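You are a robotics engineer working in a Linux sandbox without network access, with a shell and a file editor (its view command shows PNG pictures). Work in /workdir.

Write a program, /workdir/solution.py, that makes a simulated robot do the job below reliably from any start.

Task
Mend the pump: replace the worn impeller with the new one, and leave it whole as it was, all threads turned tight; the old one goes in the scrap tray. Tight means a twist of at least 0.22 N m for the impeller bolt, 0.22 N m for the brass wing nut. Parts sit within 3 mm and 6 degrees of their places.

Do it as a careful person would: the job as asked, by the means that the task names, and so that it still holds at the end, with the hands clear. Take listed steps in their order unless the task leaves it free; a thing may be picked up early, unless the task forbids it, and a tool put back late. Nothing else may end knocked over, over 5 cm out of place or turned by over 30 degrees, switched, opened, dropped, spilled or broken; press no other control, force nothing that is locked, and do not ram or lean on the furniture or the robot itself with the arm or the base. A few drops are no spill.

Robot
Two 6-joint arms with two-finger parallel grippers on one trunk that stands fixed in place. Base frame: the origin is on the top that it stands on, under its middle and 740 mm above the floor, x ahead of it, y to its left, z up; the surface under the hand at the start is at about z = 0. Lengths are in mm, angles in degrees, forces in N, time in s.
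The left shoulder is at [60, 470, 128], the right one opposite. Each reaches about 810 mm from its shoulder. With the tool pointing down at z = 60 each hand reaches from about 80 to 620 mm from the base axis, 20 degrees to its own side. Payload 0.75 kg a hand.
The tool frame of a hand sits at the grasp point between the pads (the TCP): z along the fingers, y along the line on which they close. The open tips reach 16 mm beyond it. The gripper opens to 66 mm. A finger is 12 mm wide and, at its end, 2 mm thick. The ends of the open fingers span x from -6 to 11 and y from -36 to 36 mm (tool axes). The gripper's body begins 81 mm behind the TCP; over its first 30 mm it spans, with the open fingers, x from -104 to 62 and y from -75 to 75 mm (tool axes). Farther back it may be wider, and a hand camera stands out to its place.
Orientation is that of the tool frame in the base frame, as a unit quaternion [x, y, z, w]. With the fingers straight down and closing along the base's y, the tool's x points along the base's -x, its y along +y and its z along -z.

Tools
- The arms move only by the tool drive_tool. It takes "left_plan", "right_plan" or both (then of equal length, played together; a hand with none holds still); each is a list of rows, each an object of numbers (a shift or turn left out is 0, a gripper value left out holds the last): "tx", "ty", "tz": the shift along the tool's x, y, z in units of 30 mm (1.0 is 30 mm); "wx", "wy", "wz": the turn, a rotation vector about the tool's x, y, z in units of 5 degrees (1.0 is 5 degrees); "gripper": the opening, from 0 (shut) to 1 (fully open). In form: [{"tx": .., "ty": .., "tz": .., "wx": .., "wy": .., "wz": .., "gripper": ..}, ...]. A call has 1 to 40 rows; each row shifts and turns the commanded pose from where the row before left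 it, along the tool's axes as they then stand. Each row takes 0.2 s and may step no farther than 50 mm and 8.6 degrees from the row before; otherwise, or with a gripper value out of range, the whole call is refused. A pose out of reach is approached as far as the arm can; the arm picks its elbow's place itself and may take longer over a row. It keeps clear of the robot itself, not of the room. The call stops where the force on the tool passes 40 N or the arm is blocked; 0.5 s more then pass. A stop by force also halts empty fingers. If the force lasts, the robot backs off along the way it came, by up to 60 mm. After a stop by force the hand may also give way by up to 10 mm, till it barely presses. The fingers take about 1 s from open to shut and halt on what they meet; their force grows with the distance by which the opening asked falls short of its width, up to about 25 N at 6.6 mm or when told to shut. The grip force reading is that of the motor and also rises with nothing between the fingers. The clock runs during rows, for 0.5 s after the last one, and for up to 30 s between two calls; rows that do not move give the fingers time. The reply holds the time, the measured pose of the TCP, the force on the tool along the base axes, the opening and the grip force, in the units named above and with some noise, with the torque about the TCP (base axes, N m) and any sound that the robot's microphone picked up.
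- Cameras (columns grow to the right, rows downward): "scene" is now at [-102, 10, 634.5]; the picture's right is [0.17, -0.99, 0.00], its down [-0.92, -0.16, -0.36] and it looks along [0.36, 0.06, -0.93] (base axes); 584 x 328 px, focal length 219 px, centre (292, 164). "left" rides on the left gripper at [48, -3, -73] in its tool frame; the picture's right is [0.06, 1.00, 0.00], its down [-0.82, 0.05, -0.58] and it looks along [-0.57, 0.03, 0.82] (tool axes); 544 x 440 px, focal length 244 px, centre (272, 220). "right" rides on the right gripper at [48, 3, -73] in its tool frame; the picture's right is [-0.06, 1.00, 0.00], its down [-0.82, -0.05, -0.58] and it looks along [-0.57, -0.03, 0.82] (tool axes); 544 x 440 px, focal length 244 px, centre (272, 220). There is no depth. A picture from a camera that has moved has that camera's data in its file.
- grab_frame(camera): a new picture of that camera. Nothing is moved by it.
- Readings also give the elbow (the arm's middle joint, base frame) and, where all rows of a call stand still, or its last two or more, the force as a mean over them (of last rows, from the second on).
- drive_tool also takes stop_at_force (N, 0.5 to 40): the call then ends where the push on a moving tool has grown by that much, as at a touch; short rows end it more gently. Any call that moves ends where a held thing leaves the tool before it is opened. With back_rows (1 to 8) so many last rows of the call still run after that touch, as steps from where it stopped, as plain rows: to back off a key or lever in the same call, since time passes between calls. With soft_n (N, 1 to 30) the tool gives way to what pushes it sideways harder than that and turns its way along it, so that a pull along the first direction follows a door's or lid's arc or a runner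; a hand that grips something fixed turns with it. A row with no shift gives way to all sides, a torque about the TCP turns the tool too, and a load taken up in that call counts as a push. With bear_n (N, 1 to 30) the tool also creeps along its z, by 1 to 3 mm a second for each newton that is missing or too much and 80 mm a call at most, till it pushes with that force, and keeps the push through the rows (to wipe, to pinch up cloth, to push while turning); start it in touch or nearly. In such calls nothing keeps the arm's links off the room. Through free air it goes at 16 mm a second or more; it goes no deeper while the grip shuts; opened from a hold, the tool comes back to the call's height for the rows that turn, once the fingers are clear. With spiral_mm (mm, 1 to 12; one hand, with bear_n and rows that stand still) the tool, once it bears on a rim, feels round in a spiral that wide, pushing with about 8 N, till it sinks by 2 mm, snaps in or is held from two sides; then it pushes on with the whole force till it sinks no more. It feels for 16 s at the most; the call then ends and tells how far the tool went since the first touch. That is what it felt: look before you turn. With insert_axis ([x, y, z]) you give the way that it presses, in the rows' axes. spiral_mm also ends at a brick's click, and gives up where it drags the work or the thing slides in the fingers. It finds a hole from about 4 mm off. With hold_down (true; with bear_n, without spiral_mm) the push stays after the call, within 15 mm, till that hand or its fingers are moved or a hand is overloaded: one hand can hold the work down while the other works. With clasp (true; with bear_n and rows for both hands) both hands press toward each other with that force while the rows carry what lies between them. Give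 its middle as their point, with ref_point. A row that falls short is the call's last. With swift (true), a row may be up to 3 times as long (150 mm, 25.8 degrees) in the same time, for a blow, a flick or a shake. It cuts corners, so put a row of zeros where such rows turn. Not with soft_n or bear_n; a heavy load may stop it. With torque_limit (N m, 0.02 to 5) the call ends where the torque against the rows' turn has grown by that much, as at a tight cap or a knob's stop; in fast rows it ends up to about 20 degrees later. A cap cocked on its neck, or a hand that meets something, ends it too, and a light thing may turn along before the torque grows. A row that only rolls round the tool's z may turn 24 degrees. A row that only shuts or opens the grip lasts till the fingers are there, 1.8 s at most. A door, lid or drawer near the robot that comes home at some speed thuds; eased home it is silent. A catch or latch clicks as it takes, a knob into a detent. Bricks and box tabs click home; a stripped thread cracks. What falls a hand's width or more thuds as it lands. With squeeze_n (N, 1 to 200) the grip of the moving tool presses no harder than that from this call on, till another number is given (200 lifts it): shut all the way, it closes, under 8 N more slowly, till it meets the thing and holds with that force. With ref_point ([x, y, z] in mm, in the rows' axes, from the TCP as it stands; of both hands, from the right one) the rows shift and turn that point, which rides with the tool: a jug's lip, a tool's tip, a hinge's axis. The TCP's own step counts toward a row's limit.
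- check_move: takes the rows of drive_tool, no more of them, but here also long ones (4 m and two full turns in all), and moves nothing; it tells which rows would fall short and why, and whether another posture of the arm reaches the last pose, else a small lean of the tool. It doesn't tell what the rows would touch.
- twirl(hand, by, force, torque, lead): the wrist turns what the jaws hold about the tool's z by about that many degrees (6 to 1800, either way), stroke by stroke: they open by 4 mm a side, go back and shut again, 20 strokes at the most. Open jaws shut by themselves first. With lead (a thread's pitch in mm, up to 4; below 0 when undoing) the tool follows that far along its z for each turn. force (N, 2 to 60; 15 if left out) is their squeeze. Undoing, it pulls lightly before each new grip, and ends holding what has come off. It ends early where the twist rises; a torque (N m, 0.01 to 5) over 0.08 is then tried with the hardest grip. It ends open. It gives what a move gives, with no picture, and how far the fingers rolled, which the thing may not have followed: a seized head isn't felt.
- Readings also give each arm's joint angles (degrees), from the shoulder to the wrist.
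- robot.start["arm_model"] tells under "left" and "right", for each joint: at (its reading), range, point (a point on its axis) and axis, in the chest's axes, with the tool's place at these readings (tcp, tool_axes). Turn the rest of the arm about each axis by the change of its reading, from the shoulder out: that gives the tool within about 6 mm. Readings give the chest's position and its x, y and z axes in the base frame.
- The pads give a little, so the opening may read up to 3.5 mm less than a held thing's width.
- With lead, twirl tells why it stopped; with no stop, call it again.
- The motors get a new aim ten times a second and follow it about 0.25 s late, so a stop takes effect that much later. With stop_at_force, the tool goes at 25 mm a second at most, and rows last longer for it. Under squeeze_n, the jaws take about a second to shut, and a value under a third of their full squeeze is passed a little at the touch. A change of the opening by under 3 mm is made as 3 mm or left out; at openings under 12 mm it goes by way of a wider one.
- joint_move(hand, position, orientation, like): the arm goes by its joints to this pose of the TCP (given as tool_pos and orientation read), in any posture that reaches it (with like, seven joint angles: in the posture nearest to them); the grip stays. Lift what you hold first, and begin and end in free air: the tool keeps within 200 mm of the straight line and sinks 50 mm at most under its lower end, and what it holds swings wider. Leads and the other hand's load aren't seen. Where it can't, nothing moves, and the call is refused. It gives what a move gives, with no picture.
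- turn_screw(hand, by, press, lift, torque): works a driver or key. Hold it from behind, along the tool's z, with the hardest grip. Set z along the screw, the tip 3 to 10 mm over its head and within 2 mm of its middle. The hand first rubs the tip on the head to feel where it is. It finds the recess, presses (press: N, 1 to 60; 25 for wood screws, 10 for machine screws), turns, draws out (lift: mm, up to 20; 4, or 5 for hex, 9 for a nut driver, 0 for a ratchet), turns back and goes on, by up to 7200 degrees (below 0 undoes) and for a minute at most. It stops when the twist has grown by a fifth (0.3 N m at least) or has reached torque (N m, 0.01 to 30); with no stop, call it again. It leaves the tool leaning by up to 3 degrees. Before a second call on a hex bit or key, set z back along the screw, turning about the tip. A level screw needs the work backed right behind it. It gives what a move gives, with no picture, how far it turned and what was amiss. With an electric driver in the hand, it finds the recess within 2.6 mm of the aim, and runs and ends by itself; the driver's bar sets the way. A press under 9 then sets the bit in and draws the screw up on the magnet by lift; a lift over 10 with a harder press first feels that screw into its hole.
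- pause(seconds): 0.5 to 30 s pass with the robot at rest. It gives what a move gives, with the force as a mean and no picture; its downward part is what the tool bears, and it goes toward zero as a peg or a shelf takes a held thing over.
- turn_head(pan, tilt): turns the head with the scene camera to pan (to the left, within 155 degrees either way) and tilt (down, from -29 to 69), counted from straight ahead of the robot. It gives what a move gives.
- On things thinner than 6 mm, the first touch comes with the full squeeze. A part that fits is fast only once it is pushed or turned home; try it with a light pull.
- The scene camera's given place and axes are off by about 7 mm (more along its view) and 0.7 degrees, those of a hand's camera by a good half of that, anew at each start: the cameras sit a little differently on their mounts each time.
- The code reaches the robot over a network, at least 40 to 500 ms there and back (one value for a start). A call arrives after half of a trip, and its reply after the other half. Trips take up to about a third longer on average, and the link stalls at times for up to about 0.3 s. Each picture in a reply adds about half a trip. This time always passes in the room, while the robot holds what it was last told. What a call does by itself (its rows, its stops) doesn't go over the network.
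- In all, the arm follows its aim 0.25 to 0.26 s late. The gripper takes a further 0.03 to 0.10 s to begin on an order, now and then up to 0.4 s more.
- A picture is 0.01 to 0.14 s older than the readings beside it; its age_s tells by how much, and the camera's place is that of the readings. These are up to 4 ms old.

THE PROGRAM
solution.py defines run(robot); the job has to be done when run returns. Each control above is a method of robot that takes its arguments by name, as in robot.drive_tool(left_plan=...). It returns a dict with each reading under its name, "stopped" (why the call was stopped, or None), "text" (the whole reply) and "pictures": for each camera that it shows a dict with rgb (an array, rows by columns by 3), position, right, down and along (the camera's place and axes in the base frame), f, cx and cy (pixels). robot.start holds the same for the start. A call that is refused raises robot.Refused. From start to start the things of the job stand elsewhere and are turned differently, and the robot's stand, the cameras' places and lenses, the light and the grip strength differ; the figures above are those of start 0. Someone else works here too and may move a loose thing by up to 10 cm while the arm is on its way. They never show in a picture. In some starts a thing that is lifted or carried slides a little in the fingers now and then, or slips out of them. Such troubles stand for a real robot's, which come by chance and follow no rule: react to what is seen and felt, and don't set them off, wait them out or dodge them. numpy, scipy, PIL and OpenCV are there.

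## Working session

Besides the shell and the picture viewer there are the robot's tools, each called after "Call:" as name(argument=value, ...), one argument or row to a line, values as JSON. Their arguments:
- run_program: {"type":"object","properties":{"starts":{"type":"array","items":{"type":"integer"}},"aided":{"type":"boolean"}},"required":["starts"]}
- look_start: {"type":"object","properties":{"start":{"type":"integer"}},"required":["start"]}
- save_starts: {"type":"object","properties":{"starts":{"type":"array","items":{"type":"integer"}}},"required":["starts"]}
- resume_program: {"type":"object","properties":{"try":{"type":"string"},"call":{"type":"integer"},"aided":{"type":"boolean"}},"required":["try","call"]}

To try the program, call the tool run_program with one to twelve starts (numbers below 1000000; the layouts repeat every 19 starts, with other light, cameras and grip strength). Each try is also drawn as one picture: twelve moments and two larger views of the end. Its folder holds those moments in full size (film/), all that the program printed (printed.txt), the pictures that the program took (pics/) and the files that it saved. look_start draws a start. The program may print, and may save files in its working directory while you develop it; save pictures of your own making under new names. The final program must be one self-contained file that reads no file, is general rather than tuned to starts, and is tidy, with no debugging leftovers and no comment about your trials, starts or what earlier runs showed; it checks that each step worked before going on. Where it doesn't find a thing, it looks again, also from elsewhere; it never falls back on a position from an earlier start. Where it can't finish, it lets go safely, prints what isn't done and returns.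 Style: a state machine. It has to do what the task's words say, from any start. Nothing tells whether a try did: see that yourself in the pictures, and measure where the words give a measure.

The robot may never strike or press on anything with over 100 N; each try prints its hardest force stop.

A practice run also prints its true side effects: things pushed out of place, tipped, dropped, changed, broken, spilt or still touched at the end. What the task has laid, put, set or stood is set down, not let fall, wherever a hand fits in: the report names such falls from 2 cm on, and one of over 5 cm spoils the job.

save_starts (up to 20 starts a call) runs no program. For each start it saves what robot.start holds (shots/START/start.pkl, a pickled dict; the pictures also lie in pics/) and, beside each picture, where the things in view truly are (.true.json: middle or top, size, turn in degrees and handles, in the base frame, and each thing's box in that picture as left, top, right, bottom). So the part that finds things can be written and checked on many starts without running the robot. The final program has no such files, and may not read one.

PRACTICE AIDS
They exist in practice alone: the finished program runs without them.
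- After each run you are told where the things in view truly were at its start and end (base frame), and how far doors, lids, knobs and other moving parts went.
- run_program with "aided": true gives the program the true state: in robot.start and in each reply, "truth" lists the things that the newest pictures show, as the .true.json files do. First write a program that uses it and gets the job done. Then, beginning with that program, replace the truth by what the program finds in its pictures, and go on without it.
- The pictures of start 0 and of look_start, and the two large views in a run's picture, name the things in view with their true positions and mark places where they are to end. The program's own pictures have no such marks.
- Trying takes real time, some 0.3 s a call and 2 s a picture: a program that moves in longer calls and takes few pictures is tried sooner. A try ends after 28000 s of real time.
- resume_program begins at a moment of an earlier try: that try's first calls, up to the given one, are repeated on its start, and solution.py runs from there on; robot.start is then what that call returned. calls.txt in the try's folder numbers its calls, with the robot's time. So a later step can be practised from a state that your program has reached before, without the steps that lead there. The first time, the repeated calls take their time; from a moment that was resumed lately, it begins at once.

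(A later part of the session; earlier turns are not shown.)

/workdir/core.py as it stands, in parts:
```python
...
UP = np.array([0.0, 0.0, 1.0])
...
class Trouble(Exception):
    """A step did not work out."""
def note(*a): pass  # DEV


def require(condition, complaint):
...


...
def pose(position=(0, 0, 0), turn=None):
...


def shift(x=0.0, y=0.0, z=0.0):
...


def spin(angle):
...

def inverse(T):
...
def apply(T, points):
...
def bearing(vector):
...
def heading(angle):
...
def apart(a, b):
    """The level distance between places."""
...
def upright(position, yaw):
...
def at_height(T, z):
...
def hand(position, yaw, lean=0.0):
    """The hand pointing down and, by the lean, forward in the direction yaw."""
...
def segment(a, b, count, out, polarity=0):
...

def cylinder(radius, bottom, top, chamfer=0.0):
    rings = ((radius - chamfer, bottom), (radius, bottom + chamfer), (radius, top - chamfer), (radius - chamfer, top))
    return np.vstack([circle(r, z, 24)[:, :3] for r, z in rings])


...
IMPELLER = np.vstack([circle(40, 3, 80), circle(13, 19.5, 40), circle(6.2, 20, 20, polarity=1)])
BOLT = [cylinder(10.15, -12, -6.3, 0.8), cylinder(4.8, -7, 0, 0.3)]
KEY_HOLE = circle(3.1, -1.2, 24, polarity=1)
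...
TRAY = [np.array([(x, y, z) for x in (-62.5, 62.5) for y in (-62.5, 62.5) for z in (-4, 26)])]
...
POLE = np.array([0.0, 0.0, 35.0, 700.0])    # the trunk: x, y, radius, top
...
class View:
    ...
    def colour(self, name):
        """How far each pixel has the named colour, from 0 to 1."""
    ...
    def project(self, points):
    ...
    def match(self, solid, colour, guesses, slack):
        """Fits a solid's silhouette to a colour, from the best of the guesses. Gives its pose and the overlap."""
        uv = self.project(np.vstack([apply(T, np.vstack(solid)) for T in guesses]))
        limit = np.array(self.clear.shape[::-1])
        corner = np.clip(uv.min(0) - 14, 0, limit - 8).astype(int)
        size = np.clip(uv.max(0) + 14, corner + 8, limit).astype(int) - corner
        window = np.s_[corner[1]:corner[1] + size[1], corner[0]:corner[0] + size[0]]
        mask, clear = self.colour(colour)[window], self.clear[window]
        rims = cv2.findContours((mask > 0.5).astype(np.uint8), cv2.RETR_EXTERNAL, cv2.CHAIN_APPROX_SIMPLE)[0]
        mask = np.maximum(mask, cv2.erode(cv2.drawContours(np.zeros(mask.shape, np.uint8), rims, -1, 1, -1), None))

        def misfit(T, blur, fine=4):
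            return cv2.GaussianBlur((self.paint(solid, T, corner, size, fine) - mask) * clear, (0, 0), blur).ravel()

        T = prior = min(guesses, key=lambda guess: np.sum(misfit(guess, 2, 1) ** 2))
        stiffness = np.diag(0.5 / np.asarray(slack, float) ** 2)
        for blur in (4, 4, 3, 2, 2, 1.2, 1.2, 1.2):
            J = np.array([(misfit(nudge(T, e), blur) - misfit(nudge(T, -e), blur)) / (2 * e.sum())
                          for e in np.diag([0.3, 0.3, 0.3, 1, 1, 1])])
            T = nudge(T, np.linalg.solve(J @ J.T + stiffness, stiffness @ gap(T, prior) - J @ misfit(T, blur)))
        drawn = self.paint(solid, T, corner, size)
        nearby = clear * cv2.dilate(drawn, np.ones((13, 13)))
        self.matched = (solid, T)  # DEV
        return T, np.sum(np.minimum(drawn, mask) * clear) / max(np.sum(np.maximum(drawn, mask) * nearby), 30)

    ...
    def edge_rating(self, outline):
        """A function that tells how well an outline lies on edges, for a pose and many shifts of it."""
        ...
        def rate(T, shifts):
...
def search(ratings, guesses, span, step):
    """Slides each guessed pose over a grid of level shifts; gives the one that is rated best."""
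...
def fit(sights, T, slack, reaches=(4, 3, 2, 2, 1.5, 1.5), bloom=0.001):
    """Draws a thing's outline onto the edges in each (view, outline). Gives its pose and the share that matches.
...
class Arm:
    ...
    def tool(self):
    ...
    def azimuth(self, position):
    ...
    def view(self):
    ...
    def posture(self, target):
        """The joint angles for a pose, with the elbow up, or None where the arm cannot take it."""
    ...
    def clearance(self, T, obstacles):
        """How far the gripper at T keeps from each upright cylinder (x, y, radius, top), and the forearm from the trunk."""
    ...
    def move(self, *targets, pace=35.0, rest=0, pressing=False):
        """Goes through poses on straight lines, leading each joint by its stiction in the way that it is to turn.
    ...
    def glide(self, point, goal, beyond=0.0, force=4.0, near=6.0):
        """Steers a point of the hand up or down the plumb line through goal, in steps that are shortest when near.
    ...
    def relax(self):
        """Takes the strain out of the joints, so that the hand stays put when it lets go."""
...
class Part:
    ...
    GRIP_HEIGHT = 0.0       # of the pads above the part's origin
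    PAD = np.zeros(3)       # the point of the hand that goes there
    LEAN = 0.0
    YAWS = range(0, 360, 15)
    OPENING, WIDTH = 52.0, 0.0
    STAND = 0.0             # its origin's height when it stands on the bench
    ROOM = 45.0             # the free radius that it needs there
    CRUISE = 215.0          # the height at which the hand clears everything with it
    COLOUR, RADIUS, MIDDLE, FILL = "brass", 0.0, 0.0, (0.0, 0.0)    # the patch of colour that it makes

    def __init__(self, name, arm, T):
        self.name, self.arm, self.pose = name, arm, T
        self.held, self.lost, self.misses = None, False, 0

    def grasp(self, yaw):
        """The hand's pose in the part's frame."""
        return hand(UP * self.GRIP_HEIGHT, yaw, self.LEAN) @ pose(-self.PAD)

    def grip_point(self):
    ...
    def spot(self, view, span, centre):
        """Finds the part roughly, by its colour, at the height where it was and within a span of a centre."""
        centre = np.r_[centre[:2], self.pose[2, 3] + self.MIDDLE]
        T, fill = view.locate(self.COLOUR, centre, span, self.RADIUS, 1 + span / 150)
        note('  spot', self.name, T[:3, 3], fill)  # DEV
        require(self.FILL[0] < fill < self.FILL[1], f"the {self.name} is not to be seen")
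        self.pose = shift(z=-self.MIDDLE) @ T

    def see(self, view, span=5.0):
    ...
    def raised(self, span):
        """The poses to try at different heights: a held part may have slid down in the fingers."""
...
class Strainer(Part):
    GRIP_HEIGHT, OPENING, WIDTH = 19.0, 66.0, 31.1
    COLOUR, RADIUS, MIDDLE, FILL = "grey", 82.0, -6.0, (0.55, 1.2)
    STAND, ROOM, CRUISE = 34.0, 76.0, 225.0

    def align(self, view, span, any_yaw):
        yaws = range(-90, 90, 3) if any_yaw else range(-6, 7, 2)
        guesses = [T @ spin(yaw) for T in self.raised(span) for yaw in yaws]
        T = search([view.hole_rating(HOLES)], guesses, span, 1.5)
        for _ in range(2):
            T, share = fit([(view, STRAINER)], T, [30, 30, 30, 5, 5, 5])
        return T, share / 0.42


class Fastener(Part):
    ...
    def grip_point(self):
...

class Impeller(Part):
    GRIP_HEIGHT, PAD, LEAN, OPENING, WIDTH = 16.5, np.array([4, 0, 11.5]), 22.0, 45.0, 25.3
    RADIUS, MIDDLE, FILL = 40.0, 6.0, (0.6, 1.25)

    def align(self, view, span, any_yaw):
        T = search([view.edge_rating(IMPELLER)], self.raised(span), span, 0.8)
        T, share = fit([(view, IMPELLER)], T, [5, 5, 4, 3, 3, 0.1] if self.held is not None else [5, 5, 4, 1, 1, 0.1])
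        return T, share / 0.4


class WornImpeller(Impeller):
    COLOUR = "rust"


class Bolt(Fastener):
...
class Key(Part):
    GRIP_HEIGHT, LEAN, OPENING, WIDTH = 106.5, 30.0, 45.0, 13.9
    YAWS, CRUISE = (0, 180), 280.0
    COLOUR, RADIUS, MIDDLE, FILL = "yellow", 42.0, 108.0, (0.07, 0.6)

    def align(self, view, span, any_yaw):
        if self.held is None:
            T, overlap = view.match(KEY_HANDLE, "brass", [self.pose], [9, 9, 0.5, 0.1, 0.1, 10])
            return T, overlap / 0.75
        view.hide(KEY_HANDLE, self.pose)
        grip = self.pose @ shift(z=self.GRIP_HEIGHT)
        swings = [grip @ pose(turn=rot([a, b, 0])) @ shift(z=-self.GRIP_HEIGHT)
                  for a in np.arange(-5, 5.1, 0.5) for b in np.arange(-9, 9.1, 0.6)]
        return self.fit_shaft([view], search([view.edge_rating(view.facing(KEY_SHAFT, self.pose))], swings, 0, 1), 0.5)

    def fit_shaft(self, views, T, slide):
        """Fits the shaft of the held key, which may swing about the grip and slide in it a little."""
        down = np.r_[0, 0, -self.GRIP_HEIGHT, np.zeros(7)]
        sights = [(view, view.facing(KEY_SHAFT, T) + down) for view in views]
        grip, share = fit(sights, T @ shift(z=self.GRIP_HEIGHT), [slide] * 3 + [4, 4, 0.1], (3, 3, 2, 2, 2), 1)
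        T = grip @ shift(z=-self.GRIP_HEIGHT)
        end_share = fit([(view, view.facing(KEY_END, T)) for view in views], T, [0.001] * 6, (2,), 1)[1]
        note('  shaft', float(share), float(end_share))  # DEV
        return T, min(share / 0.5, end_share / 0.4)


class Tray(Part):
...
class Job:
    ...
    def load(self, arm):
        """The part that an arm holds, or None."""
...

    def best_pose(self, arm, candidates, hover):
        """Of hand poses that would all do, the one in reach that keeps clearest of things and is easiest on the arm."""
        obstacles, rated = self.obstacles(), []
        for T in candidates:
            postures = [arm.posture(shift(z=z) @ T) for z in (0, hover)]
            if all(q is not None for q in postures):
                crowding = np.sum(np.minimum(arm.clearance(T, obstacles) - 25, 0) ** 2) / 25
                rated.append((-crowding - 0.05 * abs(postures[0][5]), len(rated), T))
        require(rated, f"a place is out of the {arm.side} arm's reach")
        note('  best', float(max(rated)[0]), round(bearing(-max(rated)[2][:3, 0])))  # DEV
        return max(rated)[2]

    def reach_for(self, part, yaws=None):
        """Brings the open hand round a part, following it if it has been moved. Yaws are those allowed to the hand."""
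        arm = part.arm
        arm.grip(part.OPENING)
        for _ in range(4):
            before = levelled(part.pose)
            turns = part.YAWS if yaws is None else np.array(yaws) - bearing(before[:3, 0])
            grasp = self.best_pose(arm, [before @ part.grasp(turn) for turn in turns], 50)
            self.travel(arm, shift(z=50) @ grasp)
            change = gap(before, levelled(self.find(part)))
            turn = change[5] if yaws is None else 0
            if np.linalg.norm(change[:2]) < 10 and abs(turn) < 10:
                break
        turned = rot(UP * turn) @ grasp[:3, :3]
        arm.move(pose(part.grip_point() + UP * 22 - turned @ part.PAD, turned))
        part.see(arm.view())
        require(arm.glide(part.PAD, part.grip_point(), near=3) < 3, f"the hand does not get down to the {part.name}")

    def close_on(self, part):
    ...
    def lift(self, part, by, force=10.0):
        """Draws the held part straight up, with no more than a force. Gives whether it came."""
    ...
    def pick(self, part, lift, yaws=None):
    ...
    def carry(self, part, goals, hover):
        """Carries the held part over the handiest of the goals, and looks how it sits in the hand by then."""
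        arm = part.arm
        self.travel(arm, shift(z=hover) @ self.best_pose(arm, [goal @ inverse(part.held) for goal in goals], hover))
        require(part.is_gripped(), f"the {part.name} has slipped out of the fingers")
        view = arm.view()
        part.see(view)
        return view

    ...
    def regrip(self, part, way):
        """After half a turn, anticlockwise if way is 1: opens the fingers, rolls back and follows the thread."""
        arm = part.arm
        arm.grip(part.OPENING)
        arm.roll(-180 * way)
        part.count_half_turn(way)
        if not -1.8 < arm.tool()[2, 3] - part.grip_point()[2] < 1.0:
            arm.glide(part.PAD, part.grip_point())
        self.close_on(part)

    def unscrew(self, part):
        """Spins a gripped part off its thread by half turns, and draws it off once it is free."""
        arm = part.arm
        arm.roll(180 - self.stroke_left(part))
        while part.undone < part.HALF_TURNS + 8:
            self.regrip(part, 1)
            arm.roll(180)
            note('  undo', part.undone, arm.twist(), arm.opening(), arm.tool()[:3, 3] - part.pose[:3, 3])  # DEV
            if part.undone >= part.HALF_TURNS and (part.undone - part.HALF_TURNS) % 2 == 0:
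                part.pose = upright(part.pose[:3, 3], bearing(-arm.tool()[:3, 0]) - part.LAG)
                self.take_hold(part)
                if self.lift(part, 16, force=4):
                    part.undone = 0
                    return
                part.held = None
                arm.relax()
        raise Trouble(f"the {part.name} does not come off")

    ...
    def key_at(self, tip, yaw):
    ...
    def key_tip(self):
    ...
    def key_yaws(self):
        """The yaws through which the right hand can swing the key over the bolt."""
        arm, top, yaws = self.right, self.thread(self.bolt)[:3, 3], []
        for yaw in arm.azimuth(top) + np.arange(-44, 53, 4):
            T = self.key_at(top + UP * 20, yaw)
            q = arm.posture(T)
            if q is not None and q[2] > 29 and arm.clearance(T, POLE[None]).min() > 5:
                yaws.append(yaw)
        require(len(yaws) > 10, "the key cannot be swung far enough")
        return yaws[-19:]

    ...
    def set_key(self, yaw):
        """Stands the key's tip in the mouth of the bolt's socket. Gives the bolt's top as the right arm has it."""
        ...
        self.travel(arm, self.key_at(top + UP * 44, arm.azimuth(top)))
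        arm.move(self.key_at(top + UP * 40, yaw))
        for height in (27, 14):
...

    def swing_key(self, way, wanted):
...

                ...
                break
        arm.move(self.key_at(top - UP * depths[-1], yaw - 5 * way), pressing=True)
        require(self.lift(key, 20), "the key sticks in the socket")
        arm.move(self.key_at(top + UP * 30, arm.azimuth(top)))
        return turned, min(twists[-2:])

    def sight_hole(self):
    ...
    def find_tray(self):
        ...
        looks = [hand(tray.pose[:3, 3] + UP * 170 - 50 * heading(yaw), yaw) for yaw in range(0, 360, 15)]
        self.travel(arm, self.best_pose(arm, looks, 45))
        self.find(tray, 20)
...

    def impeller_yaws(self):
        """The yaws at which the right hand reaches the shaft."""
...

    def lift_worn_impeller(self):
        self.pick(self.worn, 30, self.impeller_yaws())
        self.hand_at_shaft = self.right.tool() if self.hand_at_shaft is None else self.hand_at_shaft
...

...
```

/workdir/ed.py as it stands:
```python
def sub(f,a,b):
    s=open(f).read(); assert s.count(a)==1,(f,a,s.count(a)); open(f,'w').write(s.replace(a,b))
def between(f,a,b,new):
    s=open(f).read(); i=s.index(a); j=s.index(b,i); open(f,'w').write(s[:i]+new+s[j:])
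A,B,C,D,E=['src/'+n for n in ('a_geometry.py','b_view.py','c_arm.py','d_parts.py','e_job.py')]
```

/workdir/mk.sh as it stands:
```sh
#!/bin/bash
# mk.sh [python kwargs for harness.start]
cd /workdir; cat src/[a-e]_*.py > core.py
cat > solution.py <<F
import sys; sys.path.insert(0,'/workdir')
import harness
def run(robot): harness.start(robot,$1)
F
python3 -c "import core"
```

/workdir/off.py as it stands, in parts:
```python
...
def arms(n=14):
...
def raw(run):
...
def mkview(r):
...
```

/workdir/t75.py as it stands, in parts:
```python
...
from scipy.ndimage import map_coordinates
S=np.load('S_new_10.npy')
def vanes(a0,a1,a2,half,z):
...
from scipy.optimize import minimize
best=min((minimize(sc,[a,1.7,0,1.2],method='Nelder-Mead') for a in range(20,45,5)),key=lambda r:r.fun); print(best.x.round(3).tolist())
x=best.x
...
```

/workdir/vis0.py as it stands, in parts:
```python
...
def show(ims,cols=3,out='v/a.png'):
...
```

```bash
cd /workdir && export OMP_NUM_THREADS=1 && cat > t76.py <<'E'
from off import *
l,r=arms(14)
for xy in ((140,100),(190,100),(190,0),(190,50)):
    p=np.r_[xy,98.]; az=r.azimuth(p); print(xy,round(az))
    for lean in (22,30,15):
        out=[]
        for yaw in (43.5,103.5,az):
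            T=hand(p+UP*12,yaw,lean)@pose(-np.array([4,0,11.5]))
            qs=[r.posture(shift(z=z)@T) for z in (0,55,215-T[2,3])]
            out.append([None if q is None else int(q[2]) for q in qs]+[int(r.clearance(T,POLE[None]).min())])
        print('  ',lean,out)
E
python3 t76.py; grep -n "" runs/056_start25/log.txt | cut -c1-170 | head -50
```

```text
(140, 100) 82
   22 [[61, 51, 40, 12], [66, 57, 48, 40], [68, 59, 51, 42]]
   30 [[70, 62, 54, -12], [76, 68, 61, 37], [79, 71, 65, 31]]
   15 [[51, 38, 15, 28], [55, 43, 29, 44], [57, 46, 33, 52]]
(190, 100) 77
   22 [[59, 48, 37, 57], [61, 51, 41, 86], [65, 55, 46, 83]]
   30 [[69, 61, 53, 34], [72, 64, 56, 85], [76, 68, 61, 73]]
   15 [[48, 33, None, 69], [50, 36, None, 87], [53, 40, 22, 92]]
(190, 0) 75
   22 [[92, 84, 78, 59], [92, 85, 78, 86], [95, 88, 81, 60]]
   30 [[98, 92, 86, 50], [99, 92, 87, 93], [103, 96, 90, 60]]
   15 [[85, 77, 70, 72], [85, 78, 71, 79], [87, 80, 73, 63]]
(190, 50) 76
   22 [[77, 69, 62, 50], [78, 70, 63, 77], [81, 74, 67, 63]]
   30 [[85, 78, 72, 32], [87, 80, 73, 81], [91, 84, 78, 57]]
   15 [[69, 60, 52, 68], [70, 61, 53, 74], [72, 64, 56, 69]]
1:  best -13.62 75
2:  see worn impeller [196.95  47.07  99.49] 90 0.4 d [ 0.14 -1.96  1.49] 2.03
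3:  see worn impeller [197.13  47.53 100.4 ] 90 0.4 d [0.18 0.46 0.92] 2.03
4:    glide 18 3.9 4.6 [[0.5, 0.4, 0.4, 0.3, -0.2], [-0.0, -0.0, -0.1, -0.2, -0.0], [4.7, 3.5, 2.8, 1.8, 0.2]]
5:    glide 11 None 15.3 [[0.1, 0.6, 0.7, 0.7, 0.7], [0.2, 0.4, 0.3, 0.3, 0.3], [-1.6, -1.4, -1.5, -1.5, -1.5]]
6:  best -10.43 60
7:  see worn impeller [196.39  47.46  99.63] 90 0.2 d [-0.73 -0.07 -0.78] 2.02
8:  see worn impeller [196.53  47.95 100.59] 90 0.4 d [0.13 0.5  0.97] 2.12
9:    glide 11 5.3 4.4 [[0.3, 0.5, 0.5, -0.3, -0.5], [0.4, -0.0, 0.2, 0.3, 0.3], [5.5, 4.2, 2.6, 0.7, 0.1]]
10:    glide 10 None 15.5 [[0.1, 0.7, 0.9, 1.3, 1.3], [0.2, 0.3, 0.2, 0.2, 0.1], [-1.7, -1.8, -1.7, -1.8, -1.9]]
11:  best -18.9 45
12:  see worn impeller [196.18  47.57  99.79] 90 0.3 d [-0.34 -0.39 -0.8 ] 2.02
13:  see worn impeller [196.48  47.8  100.48] 90 0.3 d [0.3  0.24 0.68] 2.06
14:    glide 10 5.2 3.6 [[0.1, 0.2, -0.8, -1.0, -0.6], [0.9, 0.7, 0.9, 0.7, -0.2], [6.8, 5.5, 2.6, 1.3, 0.3]]
15:    glide 11 5.2 10.7 [[0.6, 0.6, 0.8, 0.8, 1.0], [-0.4, -0.3, -0.2, -0.2, -0.1], [-4.3, -4.8, -5.4, -5.4, -5.3]]
16:  spot new impeller [ 104.87 -118.26    6.  ] 0.97
17:  best -3.77 40
18:  see new impeller [ 100.55 -119.49    0.74] 149 0.5 d [-4.33 -1.23  0.74] 2.08
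19:  see new impeller [  99.94 -119.41    2.52] 149 0.2 d [-0.61  0.08  1.79] 2.04
20:    glide 12 5.4 5.7 [[-0.5, -0.1, -0.2, 0.2, -0.2], [0.9, 0.9, 0.6, -0.5, -0.7], [4.5, 2.9, 1.9, 1.1, 0.2]]
21:    glide 5 8.0 12.9 [[-0.2, 0.3, 0.6, 0.7, 1.1], [-0.6, -0.6, -0.6, -0.5, -0.5], [-0.2, -0.6, -1.8, -1.8, -1.8]]
22:  best -2.8 55
23:  see new impeller [ 100.98 -119.22    0.73] 149 0.4 d [ 1.04  0.19 -1.8 ] 1.88
24:  see new impeller [  99.69 -119.5     2.69] 149 0.3 d [-1.29 -0.28  1.96] 2.05
25:    glide 12 5.7 5.5 [[-0.0, -0.2, 0.0, 0.0, 0.4], [0.6, 0.6, 0.3, 0.2, 0.3], [3.8, 3.1, 2.3, 1.1, 0.4]]
26:    glide 4 5.6 10.4 [[0.4, -0.4, -0.2, 0.2], [-0.0, 0.1, 0.1, -0.0], [-0.5, -1.5, -2.0, -1.9]]
27:  best -1.48 70
28:  see new impeller [ 101.3  -119.11    0.56] 149 0.5 d [ 1.62  0.39 -2.13] 1.95
29:  see new impeller [ 100.81 -119.26    3.16] 149 0.3 d [-0.49 -0.15  2.6 ] 1.82
30:    glide 10 6.0 6.4 [[0.1, 0.3, 0.2, 0.3, 0.3], [-0.1, -0.2, 0.0, -0.1, 0.2], [5.5, 4.3, 3.3, 2.3, 0.6]]
31:    glide 11 6.3 13.7 [[0.7, 0.8, 1.0, 1.3, 1.7], [0.7, 0.5, 0.5, 0.7, 0.9], [-4.3, -4.7, -5.3, -5.3, -5.4]]
32:  best -0.18 85
33:  see new impeller [ 100.81 -118.39    0.59] 149 0.5 d [-0.01  0.87 -2.57] 2.03
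34:  see new impeller [ 100.63 -118.03    2.67] 149 0.3 d [-0.17  0.36  2.08] 1.77
35:    glide 10 4.5 3.8 [[-2.3, -1.9, -1.7, -1.3, -1.4], [0.5, 0.5, 0.3, 0.4, 0.4], [3.7, 3.2, 2.2, 1.1, -0.9]]
36:    glide 8 5.85 9.7 [[0.8, 1.3, 1.4, 2.0, 2.3], [0.6, 0.6, 0.7, 0.6, 0.6], [-2.8, -2.8, -3.6, -3.6, -3.4]]
37:end call 815 t 1175.7
```

```bash
cd /workdir && export OMP_NUM_THREADS=1 && for s in 19 32; do echo "-- $s"; awk '/== tighten_bolt/{p=1} p' runs/055_start$s/log.txt | grep -vE "swing|shaft|see impeller bolt" | cut -c1-160 | head -24; done; cat > t77.py <<'E'
from off import *
l,r=arms(14); K=Key('k',r,None)
for xy in ((140,100),(190,100),(190,50)):
    top=np.r_[xy,131.]+[4,3,0]; az=r.azimuth(top)
    for slide in (0,6,12,18):
        held=inverse(shift(z=slide)@K.grasp(0)); row=[]
        for h in (20,27,34,44):
            ys=[y for y in np.arange(-44,53,4) if (q:=r.posture(T:=upright(top+UP*h,az+y)@inverse(held))) is not None and q[2]>(29 if h==20 else 12) and r.clearance(T,POLE[None]).min()>5]
            row.append((int(ys[0]),int(ys[-1])) if ys else None)
        print(xy,slide,row)
print(r.limits)
E
python3 t77.py
```

```text
-- 19
== tighten_bolt call 885 t 1140.0
  best -9.8 -179
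  see hex key [ 203.19 -139.7    95.7 ] -178 3.7 d [-3.67  5.61  0.22] 1.53
TROUBLE a place is out of the right arm's reach
== tighten_bolt call 888 t 1148.9
    glide 12 14.6 13.0 [[-0.0, 0.1, -0.1, 0.9, 0.6], [-0.9, -0.8, -0.8, -0.8, 0.3], [-8.7, -7.0, -4.0, -1.6, 2.8]]
  best -11.33 180
  see hex key [ 207.42 -147.76   91.32] -178 1.7 d [-0.07 -0.93  0.02] 1.58
TROUBLE a place is out of the right arm's reach
== tighten_bolt call 905 t 1182.6
    glide 11 14.7 14.6 [[-0.1, -0.7, -0.7, 0.1, 0.1], [0.5, 0.5, 0.2, 0.3, 0.3], [-13.2, -9.6, -6.3, -2.9, 0.4]]
  best -11.01 180
  see hex key [ 209.94 -145.79   86.46] -179 1.8 d [ 0.13 -0.78  0.02] 1.78
    glide 2 6.2 6.2 [[1.8, 2.4], [0.2, -0.0], [11.3, -11.2]]
  sight [ 1.28  0.67 17.26] d [ 0.19 -0.93 -2.19 -0.78  0.16 -0.  ] 1.56 [-113, -43]
    glide 8 11.5 11.3 [[0.2, 0.1, -0.0, 0.0, 0.0], [0.1, 0.2, 0.3, 0.3, 0.2], [3.6, 1.5, 1.6, 1.7, 0.2]]
  sight [-1.08  0.18 16.75] d [ 0.07 -0.36 -1.94 -0.52  0.01  0.  ] 1.48 [-113, -43]
    glide 12 10.3 10.3 [[-0.2, 0.0, 1.9, 1.3, 0.1], [-0.4, -0.5, -0.7, -0.6, 0.1], [6.8, 7.1, 5.4, 1.1, 0.3]]
    glide 25 9.9 12.6 [[1.6, 1.6, 1.9, 2.2, 2.6], [0.5, 0.5, 0.5, 0.8, 1.4], [-4.9, -4.9, -4.8, -4.8, -4.9]]
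    glide 8 None 24.5 [[-0.8, -1.5, -1.8, -1.6, -2.0], [0.2, 0.0, -0.1, -0.3, -0.7], [-19.8, -19.7, -19.5, -19.2, -19.0]]
TROUBLE the key sticks in the socket
== tighten_bolt call 996 t 1309.9
    glide 2 None 26.2 [[0.0, -0.1], [0.0, -0.1], [-30.0, -29.9]]
== take_key call 1002 t 1322.9
-- 32
== tighten_bolt call 870 t 1109.9
  best -9.77 -179
  see hex key [ 267.76 -138.64   95.59] -179 4.1 d [1.65 7.07 0.28] 1.72
TROUBLE a place is out of the right arm's reach
== tighten_bolt call 873 t 1118.7
    glide 11 15.05 15.5 [[0.4, -0.1, -0.4, 0.1, -0.1], [-0.0, -0.1, 0.1, 0.3, 0.3], [-11.4, -8.8, -5.7, -2.7, 0.2]]
  best -12.25 179
TROUBLE a place is out of the right arm's reach
== tighten_bolt call 885 t 1133.2
  best -12.25 179
TROUBLE a place is out of the right arm's reach
== tighten_bolt call 887 t 1136.1
  best -12.25 179
TROUBLE a place is out of the right arm's reach
== tighten_bolt call 889 t 1139.0
  best -12.25 179
TROUBLE a place is out of the right arm's reach
== tighten_bolt call 891 t 1141.8
end call 891 t 1141.8
(140, 100) 0 [(-24, 44), (-24, 48), (-24, 44), (-24, 40)]
(140, 100) 6 [(-24, 44), (-24, 44), (-24, 44), (-24, 36)]
(140, 100) 12 [(-24, 40), (-24, 44), (-24, 40), (-24, 36)]
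(140, 100) 18 [(-24, 36), (-24, 40), (-24, 36), (-24, 32)]
(190, 100) 0 [(-40, 40), (-40, 40), (-40, 40), (-32, 32)]
(190, 100) 6 [(-36, 36), (-40, 40), (-36, 36), (-28, 28)]
(190, 100) 12 [(-32, 32), (-36, 36), (-32, 32), (-24, 28)]
(190, 100) 18 [(-28, 28), (-32, 32), (-28, 28), (-20, 20)]
(190, 50) 0 [(-44, 52), (-44, 52), (-44, 52), (-44, 52)]
(190, 50) 6 [(-44, 52), (-44, 52), (-44, 52), (-44, 52)]
(190, 50) 12 [(-44, 52), (-44, 52), (-44, 52), (-44, 52)]
(190, 50) 18 [(-44, 52), (-44, 52), (-44, 52), (-44, 52)]
[[-175.  175.]
 [-104.   70.]
 [   2.  178.]
 [-175.  175.]
 [-105.  126.]
 [-175.  175.]]
```

```bash
cd /workdir && export OMP_NUM_THREADS=1 && for s in 19 32 27 21; do echo "-- $s"; grep -A2 "== take_key" runs/055_start$s/log.txt | grep -E "best|take_key" | cut -c1-100 | tr '\n' ';'; echo; done; awk '/== tighten_bolt call 905/{p=1} p' runs/055_start19/log.txt | grep -vE "shaft|see impeller bolt" | cut -c1-170 | sed -n 10,50p; for f in runs/055_start*/log.txt; do grep -A1 -E "^  swing" $f | grep glide | cut -c1-30 | tr '\n' ';'; echo; done
```

```text
-- 19
== take_key call 340 t 467.9;  best -29.51 0;== take_key call 848 t 1102.9;  best -40.53 -179;== take_key call 1002 t 1322.9;  best -1.16 100;
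-- 32
== take_key call 330 t 454.6;  best -29.18 -2;== take_key call 830 t 1070.3;  best -46.18 -179;
-- 27
== take_key call 350 t 521.9;  best -29.59 -1;== take_key call 864 t 1228.2;  best -35.75 1;
-- 21
== take_key call 323 t 447.3;  best -29.25 -4;== take_key call 818 t 1047.5;  best -44.51 -179;
    glide 25 9.9 12.6 [[1.6, 1.6, 1.9, 2.2, 2.6], [0.5, 0.5, 0.5, 0.8, 1.4], [-4.9, -4.9, -4.8, -4.8, -4.9]]
  swing 118 [-0.96  2.66 -4.64] 0.3 [ 7.3 23.7 10.3] 
  swing 114 [-0.39  1.52 -4.66] 0.34 [ 7.4 22.3  8.9] 
  swing 110 [-0.06  1.14 -4.86] 0.42 [ 6.2 21.1  9.7] 
  swing 106 [ 0.98  0.29 -4.64] 0.46 [ 6.6 23.3  8.2] 
  swing 102 [ 1.52  0.61 -4.67] 0.51 [ 6.5 21.  10.1] 
  swing 98 [ 2.12  0.82 -4.61] 0.61 [ 6.8 19.5  8.6] 
  swing 94 [ 2.27  0.5  -4.6 ] 0.67 [ 6.3 19.8  9.6] 
    glide 8 None 24.5 [[-0.8, -1.5, -1.8, -1.6, -2.0], [0.2, 0.0, -0.1, -0.3, -0.7], [-19.8, -19.7, -19.5, -19.2, -19.0]]
TROUBLE the key sticks in the socket
== tighten_bolt call 996 t 1309.9
    glide 2 None 26.2 [[0.0, -0.1], [0.0, -0.1], [-30.0, -29.9]]
== take_key call 1002 t 1322.9
  best -1.16 100
  see hex key [143.04  93.02 131.26] 96 2.6 d [ 4.85 -2.83  2.02] 0.84
  spot hex key [153.18  95.46 237.24] 0.24
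  see hex key [152.73  95.78 131.03] 107 0.6 d [-0.45  0.32  1.8 ] 1.23
  best -1.67 107
  see hex key [155.22  92.27 132.3 ] 107 0.6 d [ 2.49 -3.51  1.26] 1.23
  see hex key [154.82  95.41 128.52] 107 0.9 d [-0.4   3.14 -3.78] 1.23
    glide 11 8.75 8.6 [[0.1, 0.2, -0.2, 0.1, -0.2], [-0.8, -0.8, -0.3, -0.2, 0.0], [4.1, 3.2, 3.0, 2.6, 0.7]]
    glide 11 10.25 13.8 [[-0.9, -0.5, 0.4, 0.1, 0.8], [-1.6, -0.9, -0.8, 0.3, 0.4], [-20.0, -13.4, -6.2, -0.9, 2.2]]
== tighten_bolt call 1030 t 1351.6
  best -10.08 107
  see hex key [144.14 119.85 130.66] 107 11.1 d [-7.41 12.17  1.72] 1.17
TROUBLE a place is out of the right arm's reach
== tighten_bolt call 1033 t 1357.0
end call 1033 t 1357.0
    glide 5 10.5 11.7 [[0.0, -;    glide 8 None 24.5 [[-0.8, ;
    glide 6 7.65 7.9 [[-0.3, -;    glide 8 7.4 7.9 [[-0.6, -0;
    glide 7 7.5 7.8 [[-1.0, -0;
    glide 7 9.0 9.8 [[-1.6, -0;    glide 7 8.1 8.7 [[-0.7, -0;    glide 7 9.6 9.9 [[0.2, 1.1;
    glide 6 7.8 9.5 [[-0.4, -1;    glide 9 7.3 7.1 [[-0.5, 0.;
    glide 5 12.4 12.4 [[0.0, -;    glide 9 10.7 11.1 [[0.2, -;
    glide 7 7.95 8.0 [[-1.4, -;    glide 7 7.2 7.6 [[-1.3, -3;    glide 9 7.85 7.9 [[0.3, 0.;
    glide 6 9.0 10.0 [[-0.8, -;    glide 9 9.5 9.8 [[0.2, 0.5;
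    glide 6 8.2 8.4 [[-0.9, -2;    glide 8 6.7 7.0 [[-0.1, 0.;
    glide 5 11.7 12.6 [[0.0, -;
    glide 8 8.25 8.3 [[-1.9, -;    glide 8 7.7 8.1 [[0.1, -0.;
    glide 7 7.0 7.2 [[-2.3, -2;    glide 8 7.4 6.4 [[-2.7, -0;    glide 8 7.3 7.3 [[0.5, 0.2;
```

```bash
cd /workdir && awk '/== lift_worn/{p=1} /== check_new/{p=0} p' runs/055_start25/log.txt | cut -c1-150; ls runs/055_start25; cat runs/055_start25/*.json 2>/dev/null | head -c 600; grep -il "dropped" runs/05*/*.txt | head
```

```text
== lift_worn_impeller call 628 t 964.4
  best -11.08 59
  see worn impeller [196.65  47.24  99.76] 90 0.3 d [-0.16 -1.79  1.76] 2.1
  see worn impeller [196.62  47.6  101.1 ] 90 0.3 d [-0.03  0.36  1.35] 2.04
    glide 19 3.2 4.5 [[0.6, 0.3, -0.1, 0.1, -0.1], [0.2, 0.2, 0.2, 0.2, 0.3], [4.0, 2.9, 1.2, 0.7, 0.1]]
  see worn impeller [196.93  47.9   99.58] 90 0.1 d [ 0.31  0.3  -1.52] 1.57
    glide 16 8.2 8.0 [[-0.2, 0.2, 0.5, -0.0, 0.4], [-1.2, -1.6, -1.7, -0.8, -0.9], [-7.8, -5.1, -2.5, -1.1, 2.9]]
== scrap_worn_impeller call 668 t 1008.8
  best -20.4 104
   SOUND heard: thud
   STOP stopped in row 18 (right hand): the held thing left the tool; the commanded pose is now the measured one
TROUBLE stopped in row 18 (right hand): the held thing left the tool; the commanded pose is now the measured one
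== scrap_worn_impeller call 669 t 1013.9
  spot worn impeller [ 148.96 -279.46    6.  ] 0.76
  best -26.59 33
  see worn impeller [ 142.05 -279.5     4.84] -87 0.2 d [-6.91 -0.04  4.84] 1.94
  see worn impeller [ 142.   -280.      6.15] -87 0.2 d [-0.05 -0.5   1.32] 2.2
    glide 12 6.9 6.9 [[-0.1, -0.6, -0.2, -0.2, -0.4], [0.1, -0.3, 0.0, 0.2, 0.1], [4.3, 3.6, 2.0, 1.4, 0.5]]
  see worn impeller [ 142.14 -280.22    5.6 ] -87 0.4 d [ 0.14 -0.23 -0.56] 2.14
    glide 13 11.9 10.9 [[0.1, 0.2, -0.3, 0.2, 0.6], [-0.3, -0.5, -0.6, -0.1, -0.4], [-12.7, -10.0, -6.5, -3.4, -0.4]]
  best -19.84 105
  see worn impeller [ 150.19 -283.98   62.03] -15 0.8 d [-0.12  0.05 -0.01] 2.19
  tray 0.82
    glide 28 5.2 18.4 [[0.0, 0.8, 0.9, 1.0, 1.3], [-0.1, -0.3, 0.1, 0.1, 0.1], [2.4, 1.9, 1.1, 1.1, 1.0]]
  see worn impeller [ 149.18 -282.1     3.67] -14 0.2 d [-3.14  0.87 -1.27] 1.94
  see scrap tray [ 152.45 -287.29    3.94] -3 0.0 d [ 0.6  -3.09 -0.04] 1.21
== seat_new_impeller call 741 t 1110.0
  spot new impeller [ 104.94 -118.23    6.  ] 0.97
  best -0.35 80
  see new impeller [ 101.29 -119.35    0.45] 140 0.3 d [-3.65 -1.12  0.45] 2.0
  see new impeller [ 101.14 -119.61    2.6 ] 140 0.3 d [-0.15 -0.26  2.16] 1.82
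    glide 12 5.8 5.7 [[-0.4, 0.1, -0.1, 0.0, 0.4], [0.1, 0.2, -0.1, 0.3, -0.2], [4.6, 3.1, 2.6, 1.8, 0.3]]
  see new impeller [ 101.27 -120.04    1.75] 140 0.4 d [ 0.14 -0.44 -0.85] 1.83
    glide 12 10.9 10.8 [[-1.0, 0.0, -0.5, 0.2, 0.1], [-0.8, -1.0, -1.1, 0.1, -0.2], [-8.5, -6.2, -3.9, -1.0, 2.4]]
  best -11.03 59
  see new impeller [197.1   48.01 139.15] 119 0.6 d [ 0.11  0.42 -0.03] 2.0
    glide 33 3.2 10.8 [[-0.2, -0.1, -0.0, 0.0, 0.1], [0.2, 0.2, 0.2, 0.2, 0.2], [2.6, 2.0, 0.7, 0.6, 0.4]]
calls.txt
cp0000_look_over_bench.pkl
cp0006_calibrate_cameras.pkl
cp0012_survey_pump.pkl
cp0024_undo_nut.pkl
cp0144_park_nut.pkl
cp0169_undo_nut.pkl
cp0254_park_nut.pkl
cp0279_lift_strainer.pkl
cp0310_park_strainer.pkl
cp0333_take_key.pkl
cp0372_loosen_bolt.pkl
cp0441_return_key.pkl
cp0496_undo_bolt.pkl
cp0625_find_tray.pkl
cp0628_lift_worn_impeller.pkl
cp0668_scrap_worn_impeller.pkl
cp0669_scrap_worn_impeller.pkl
cp0741_seat_new_impeller.pkl
cp0808_check_new_impeller.pkl
cp0811_start_bolt.pkl
cp0838_screw_bolt.pkl
cp0911_take_key.pkl
cp0948_tighten_bolt.pkl
cp1019_return_key.pkl
cp1075_seat_strainer.pkl
cp1136_start_nut.pkl
cp1192_tighten_nut.pkl
cp1254_start_nut.pkl
cp1308_tighten_nut.pkl
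film
film.png
log.txt
pics
printed.txt
solution.py
v
```

```bash
cd /workdir && export OMP_NUM_THREADS=1 && cat > t78.py <<'E'
from off import *
from scipy.ndimage import map_coordinates
from scipy.optimize import minimize
S=np.load('S_new_10.npy')
def vanes(a0,a1,half,z):
    ends=lambda r,k: r*heading(60*k+a0+a1*r)+UP*z
    parts=[]
    for k in range(6):
        for r in range(17,38,2):
            p,q=ends(r,k),ends(r+2,k); n=np.cross(UP,q-p); n/=np.linalg.norm(n)
            parts+=[segment(p+s*half*n,q+s*half*n,1,s*n) for s in (1,-1)]
    return np.vstack(parts)
for half in (0.9,1.1,1.3):
    r=min((minimize(lambda x:-map_coordinates(S,((vanes(*x,half,10)[:,:2]+45)/.3).T,order=1).mean(),[a,2],method='Nelder-Mead') for a in range(-30,-10,3)),key=lambda r:r.fun); print(half,r.x.round(2).tolist(),round(r.fun,2))
data=pickle.load(open('imp.pkl','rb'))
x=r.x
for O,nm2 in ((vanes(*x,1.1,9.5),'two'),(vanes(*x,0,9.5)[::2],'one')):
    errs=[];marg=[]
    for run,k,nm,T,rr in data:
        v=mkview(rr); rate=v.edge_rating(O)
        s=np.array([rate(T@spin(a),np.zeros((1,1,3)))[0] for a in range(-30,30,2)])
        errs.append(int(np.argmax(s)*2-30)); marg.append(s.max()/np.median(s))
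    print(nm2,errs,round(min(marg),2))
E
python3 t78.py
```

```text
0.9 [-26.71, 2.15] -2.18
1.1 [-26.41, 2.13] -2.37
1.3 [-27.06, 2.15] -2.42
two [2, 8, 2, 2, 0, 0, 2, 0, 0, 0, 0, 0, 2, 2, 2, 2, 2, 2, 2, 2, 0, 0, 0, 0, 0, 0, 0, 0, 0, 0, -2, 0, 2, 0, 0, 0] 1.44
one [4, 6, 6, 6, 4, 4, 4, 2, 4, 4, 4, 4, 6, 6, 4, 6, 6, 6, 6, 6, 4, 4, 4, 4, 4, 6, 4, -4, 4, 4, 2, -4, 4, 4, 4, 4] 1.7
```

```bash
cd /workdir && export OMP_NUM_THREADS=1 && cp -r src src_055 && cat > e4.py <<'E'
from ed import *
# vanes
sub(A,'''def cylinder(radius''','''def vane(turn):
    """Both upper edges of one of the impeller's swept vanes."""
    spine = np.array([radius * heading(turn - 27 + 2.15 * radius) + UP * 9.5 for radius in range(17, 40, 2)])
    across = np.cross(UP, np.diff(spine, axis=0))
    across *= 1.2 / np.linalg.norm(across, axis=1, keepdims=True)
    return np.vstack([segment(a + s * n, b + s * n, 1, s * n)
                      for a, b, n in zip(spine, spine[1:], across) for s in (1, -1)])


def cylinder(radius''')
sub(A,'BOLT = [cyl','VANES = np.vstack([vane(turn) for turn in range(0, 360, 60)])\nBOLT = [cyl')
between(D,'class Impeller(Part)','class WornImpeller','''class Impeller(Part):
    GRIP_HEIGHT, PAD, LEAN, OPENING, WIDTH = 10.5, np.array([4, 0, 11.5]), 22.0, 37.0, 25.3
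    YAWS = range(9, 360, 60)    # the fingers go down between the vanes
    RADIUS, MIDDLE, FILL = 40.0, 6.0, (0.6, 1.25)

    def align(self, view, span, any_yaw):
        T = search([view.edge_rating(IMPELLER)], self.raised(span), span, 0.8)
        T, share = fit([(view, IMPELLER)], T, [5, 5, 4, 3, 3, 0.1] if self.held is not None else [5, 5, 4, 1, 1, 0.1])
        if self.held is None:
            T = search([view.edge_rating(VANES)], [T @ spin(yaw) for yaw in range(-30, 30, 2)], 0, 1)
        return T, share / 0.4


''')
# keep the yaw of round parts
sub(D,'''        self.pose = shift(z=-self.MIDDLE) @ T
''','''        self.pose = upright(T[:3, 3] - UP * self.MIDDLE, bearing((T if self.OBLONG else self.pose)[:3, 0]))
''')
sub(D,'''    # the patch of colour that it makes
''','''    # the patch of colour that it makes
    OBLONG = False          # whether that patch shows how it is turned
''')
sub(D,'''"yellow", 42.0, 108.0, (0.07, 0.6)
''','''"yellow", 42.0, 108.0, (0.07, 0.6)
    OBLONG = True
''')
sub(D,'GRIP_HEIGHT, OPENING, WIDTH = 19.0, 66.0, 31.1','GRIP_HEIGHT, OPENING, WIDTH = 18.0, 66.0, 31.1')
# convex masks
sub(B,'''        mask = np.maximum(mask, cv2.erode''','''        if len(solid) == 1:
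            rims = [cv2.convexHull(rim) for rim in rims]
        mask = np.maximum(mask, cv2.erode''')
# best pose
between(E,'    def best_pose','    def reach_for','''    def best_pose(self, part, candidates):
        """Of hand poses that would all do for a part, the one in reach that is clearest of things and easiest."""
        arm, obstacles, rated = part.arm, self.obstacles(), []
        obstacles = obstacles[apart(obstacles, candidates[0][:3, 3]) > 40]
        for T in candidates:
            postures = [arm.posture(each) for each in (T, at_height(T, part.CRUISE))]
            if all(q is not None for q in postures):
                crowding = np.sum(np.minimum(arm.clearance(T, obstacles) - 25, 0) ** 2) / 25
                rated.append((-crowding - 0.05 * abs(postures[0][5]), len(rated), T))
        require(rated, f"the {arm.side} arm has no reach for the {part.name}")
        note('  best', float(max(rated)[0]), round(bearing(-max(rated)[2][:3, 0])))  # DEV
        return max(rated)[2]

''')
sub(E,'self.best_pose(arm, [before @ part.grasp(turn) for turn in turns], 50)','self.best_pose(part, [before @ part.grasp(turn) for turn in turns])')
sub(E,'self.best_pose(arm, [goal @ inverse(part.held) for goal in goals], hover)','self.best_pose(part, [goal @ inverse(part.held) for goal in goals])')
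sub(E,'self.best_pose(arm, looks, 45)','self.best_pose(tray, looks)')
sub(E,'''        require(arm.glide(part.PAD, part.grip_point(), near=3) < 3, f"the hand does not get down to the {part.name}")
''','''        short = arm.glide(part.PAD, part.grip_point(), near=3)
        require(short < 5.5, f"the hand does not get down to the {part.name}")
        if short > 1:
            arm.relax()
''')
sub(E,'''        if not -1.8 < arm.tool()[2, 3] - part.grip_point()[2] < 1.0:
            arm.glide(part.PAD, part.grip_point())
''','''        for _ in range(2):
            if not -1.8 < arm.tool()[2, 3] - part.grip_point()[2] < 1.0:
                arm.glide(part.PAD, part.grip_point())
''')
sub(E,'''                    part.undone = 0
                    return
''','''                    return
''')
between(E,'    def impeller_yaws','    def lift_worn_impeller','')
sub(E,'self.pick(self.worn, 30, self.impeller_yaws())','self.pick(self.worn, 30)')
# key
sub(E,'''            q = arm.posture(T)
            if q is not None and q[2] > 29 and arm.clearance(T, POLE[None]).min() > 5:
''','''            q = arm.posture(T)
            if q is not None and q[2] > 29 and arm.clearance(T, POLE[None]).min() > 5:
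''')
sub(E,'arm.move(self.key_at(top + UP * 40, yaw))','arm.move(self.key_at(top + UP * 35, yaw))')
sub(E,'''        arm.move(self.key_at(top - UP * depths[-1], yaw - 5 * way), pressing=True)
        require(self.lift(key, 20), "the key sticks in the socket")
        arm.move(self.key_at(top + UP * 30, arm.azimuth(top)))
        return turned, min(twists[-2:])
''','''        self.draw_key(top - UP * depths[-1], yaw, way)
        arm.move(self.key_at(top + UP * 30, arm.azimuth(top)))
        return turned, min(twists[-2:])

    def draw_key(self, tip, yaw, way):
        """Eases the key back from the end of its swing until it comes out of the socket."""
        for back in (5, 8, 2, 6):
            self.right.move(self.key_at(tip, yaw - back * way), pressing=True)
            if self.lift(self.key, 20):
                return
            tip = self.key_tip()
        raise Trouble("the key sticks in the socket")
''')
E
python3 e4.py && ./mk.sh "" && cat > t79.py <<'E'
from off import *
import re
for d in sorted(glob.glob('runs/05[45]_start*')):
    run=d[5:]; R=raw(run); cps=sorted(glob.glob(d+'/cp*')); o=[]
    for f,g in zip(cps,cps[1:]+[None]):
        if 'scrap_worn' in f:
            n=int(f.split('/cp')[1][:4]); m=int(g.split('/cp')[1][:4]) if g else 9999
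            job,_=pickle.load(open(f,'rb'))
            for k in [k for k in sorted(R) if n<k<=m]:
                v=mkview(R[k])
                if v.rgb.shape[0]!=440 or not v.truth: continue
                t=[t for t in v.truth if 'tray' in t['name']]
                if not t or v.camera[2,3]>200: continue
                T,ov=v.match(TRAY,'red',[job.tray.pose],[.001]*6); p=Tray('t',None,job.tray.pose)
                T2,sh=p.align(v,6,False)
                o.append(f"{ov:.2f}/{sh:.1f}({apart(T2[:3,3],job.tray.pose[:3,3]):.0f})")
    if o: print(run,*o[:6])
E
python3 t79.py
```

```text
054_start19 0.90/1.3(50) 0.96/1.4(5) 0.96/1.4(5) 0.97/1.4(5) 0.98/1.4(8) 0.90/1.3(58)
054_start20 0.91/1.3(22) 0.98/1.4(3) 0.94/1.4(4) 0.98/1.4(5) 0.98/1.4(4) 0.92/1.3(2)
054_start21 0.92/1.3(1) 0.96/1.4(1) 0.97/1.4(1) 0.96/1.4(2) 0.81/1.2(1) 0.78/1.1(2)
054_start23 0.97/1.4(1) 0.96/1.4(1) 0.96/1.4(1)
054_start28 0.97/1.4(1) 0.97/1.4(1) 0.98/1.4(1) 0.98/1.4(1) 0.94/1.4(3) 0.95/1.4(2)
054_start34 0.92/1.4(3) 0.93/1.4(3) 0.94/1.4(3) 0.97/1.4(4) 0.96/1.4(4) 0.93/1.4(3)
055_start19 0.90/1.2(35) 0.93/1.4(5)
055_start21 0.92/1.4(1) 0.93/1.4(0)
055_start22 0.79/1.2(2) 0.79/1.2(5) 0.71/1.2(6) 0.70/1.2(14) 0.71/1.2(11) 0.70/1.2(28)
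055_start24 0.95/1.4(4) 0.94/1.4(3)
055_start25 0.99/1.4(1) 0.98/1.4(2) 0.96/1.4(2) 0.83/1.2(1) 0.97/1.4(3)
055_start27 0.89/1.3(2) 0.92/1.4(2)
055_start28 0.97/1.4(2) 0.95/1.4(2)
055_start30 0.96/1.4(2) 0.95/1.4(1)
055_start31 0.93/1.4(2) 0.91/1.4(2)
055_start32 0.98/1.4(4) 0.98/1.4(2)
055_start34 0.95/1.4(3) 0.94/1.4(2)
055_start35 0.86/1.4(4) 0.91/1.4(4)
```

```bash
cd /workdir && export OMP_NUM_THREADS=1 && cat > t80.py <<'E'
from off import *
from vis0 import show
ims=[]
for run,idx in (('054_start19',0),('054_start20',0),('055_start19',0),('055_start22',2)):
    R=raw(run); f=[f for f in sorted(glob.glob(f'runs/{run}/cp*')) if 'scrap_worn' in f][0]
    n=int(f.split('/cp')[1][:4]); job,_=pickle.load(open(f,'rb'))
    ks=[k for k in sorted(R) if k>n and mkview(R[k]).rgb.shape[0]==440]; v=mkview(R[ks[idx]])
    p=Tray('t',None,job.tray.pose); T2,sh=p.align(v,6,False); im=v.rgb.copy()
    for T,c in ((job.tray.pose,(0,255,0)),(T2,(0,255,255))): cv2.polylines(im,[cv2.convexHull(v.project(apply(T,TRAY[0])).astype(np.int32))],True,c,1)
    ims.append(cv2.resize(im[::-1,::-1],(340,275))); ims.append(cv2.resize(np.dstack([v.colour('red')*v.clear*255]*3).astype(np.uint8)[::-1,::-1],(340,275)))
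show(ims,4)
E
python3 t80.py
```

```text
(no output)
```

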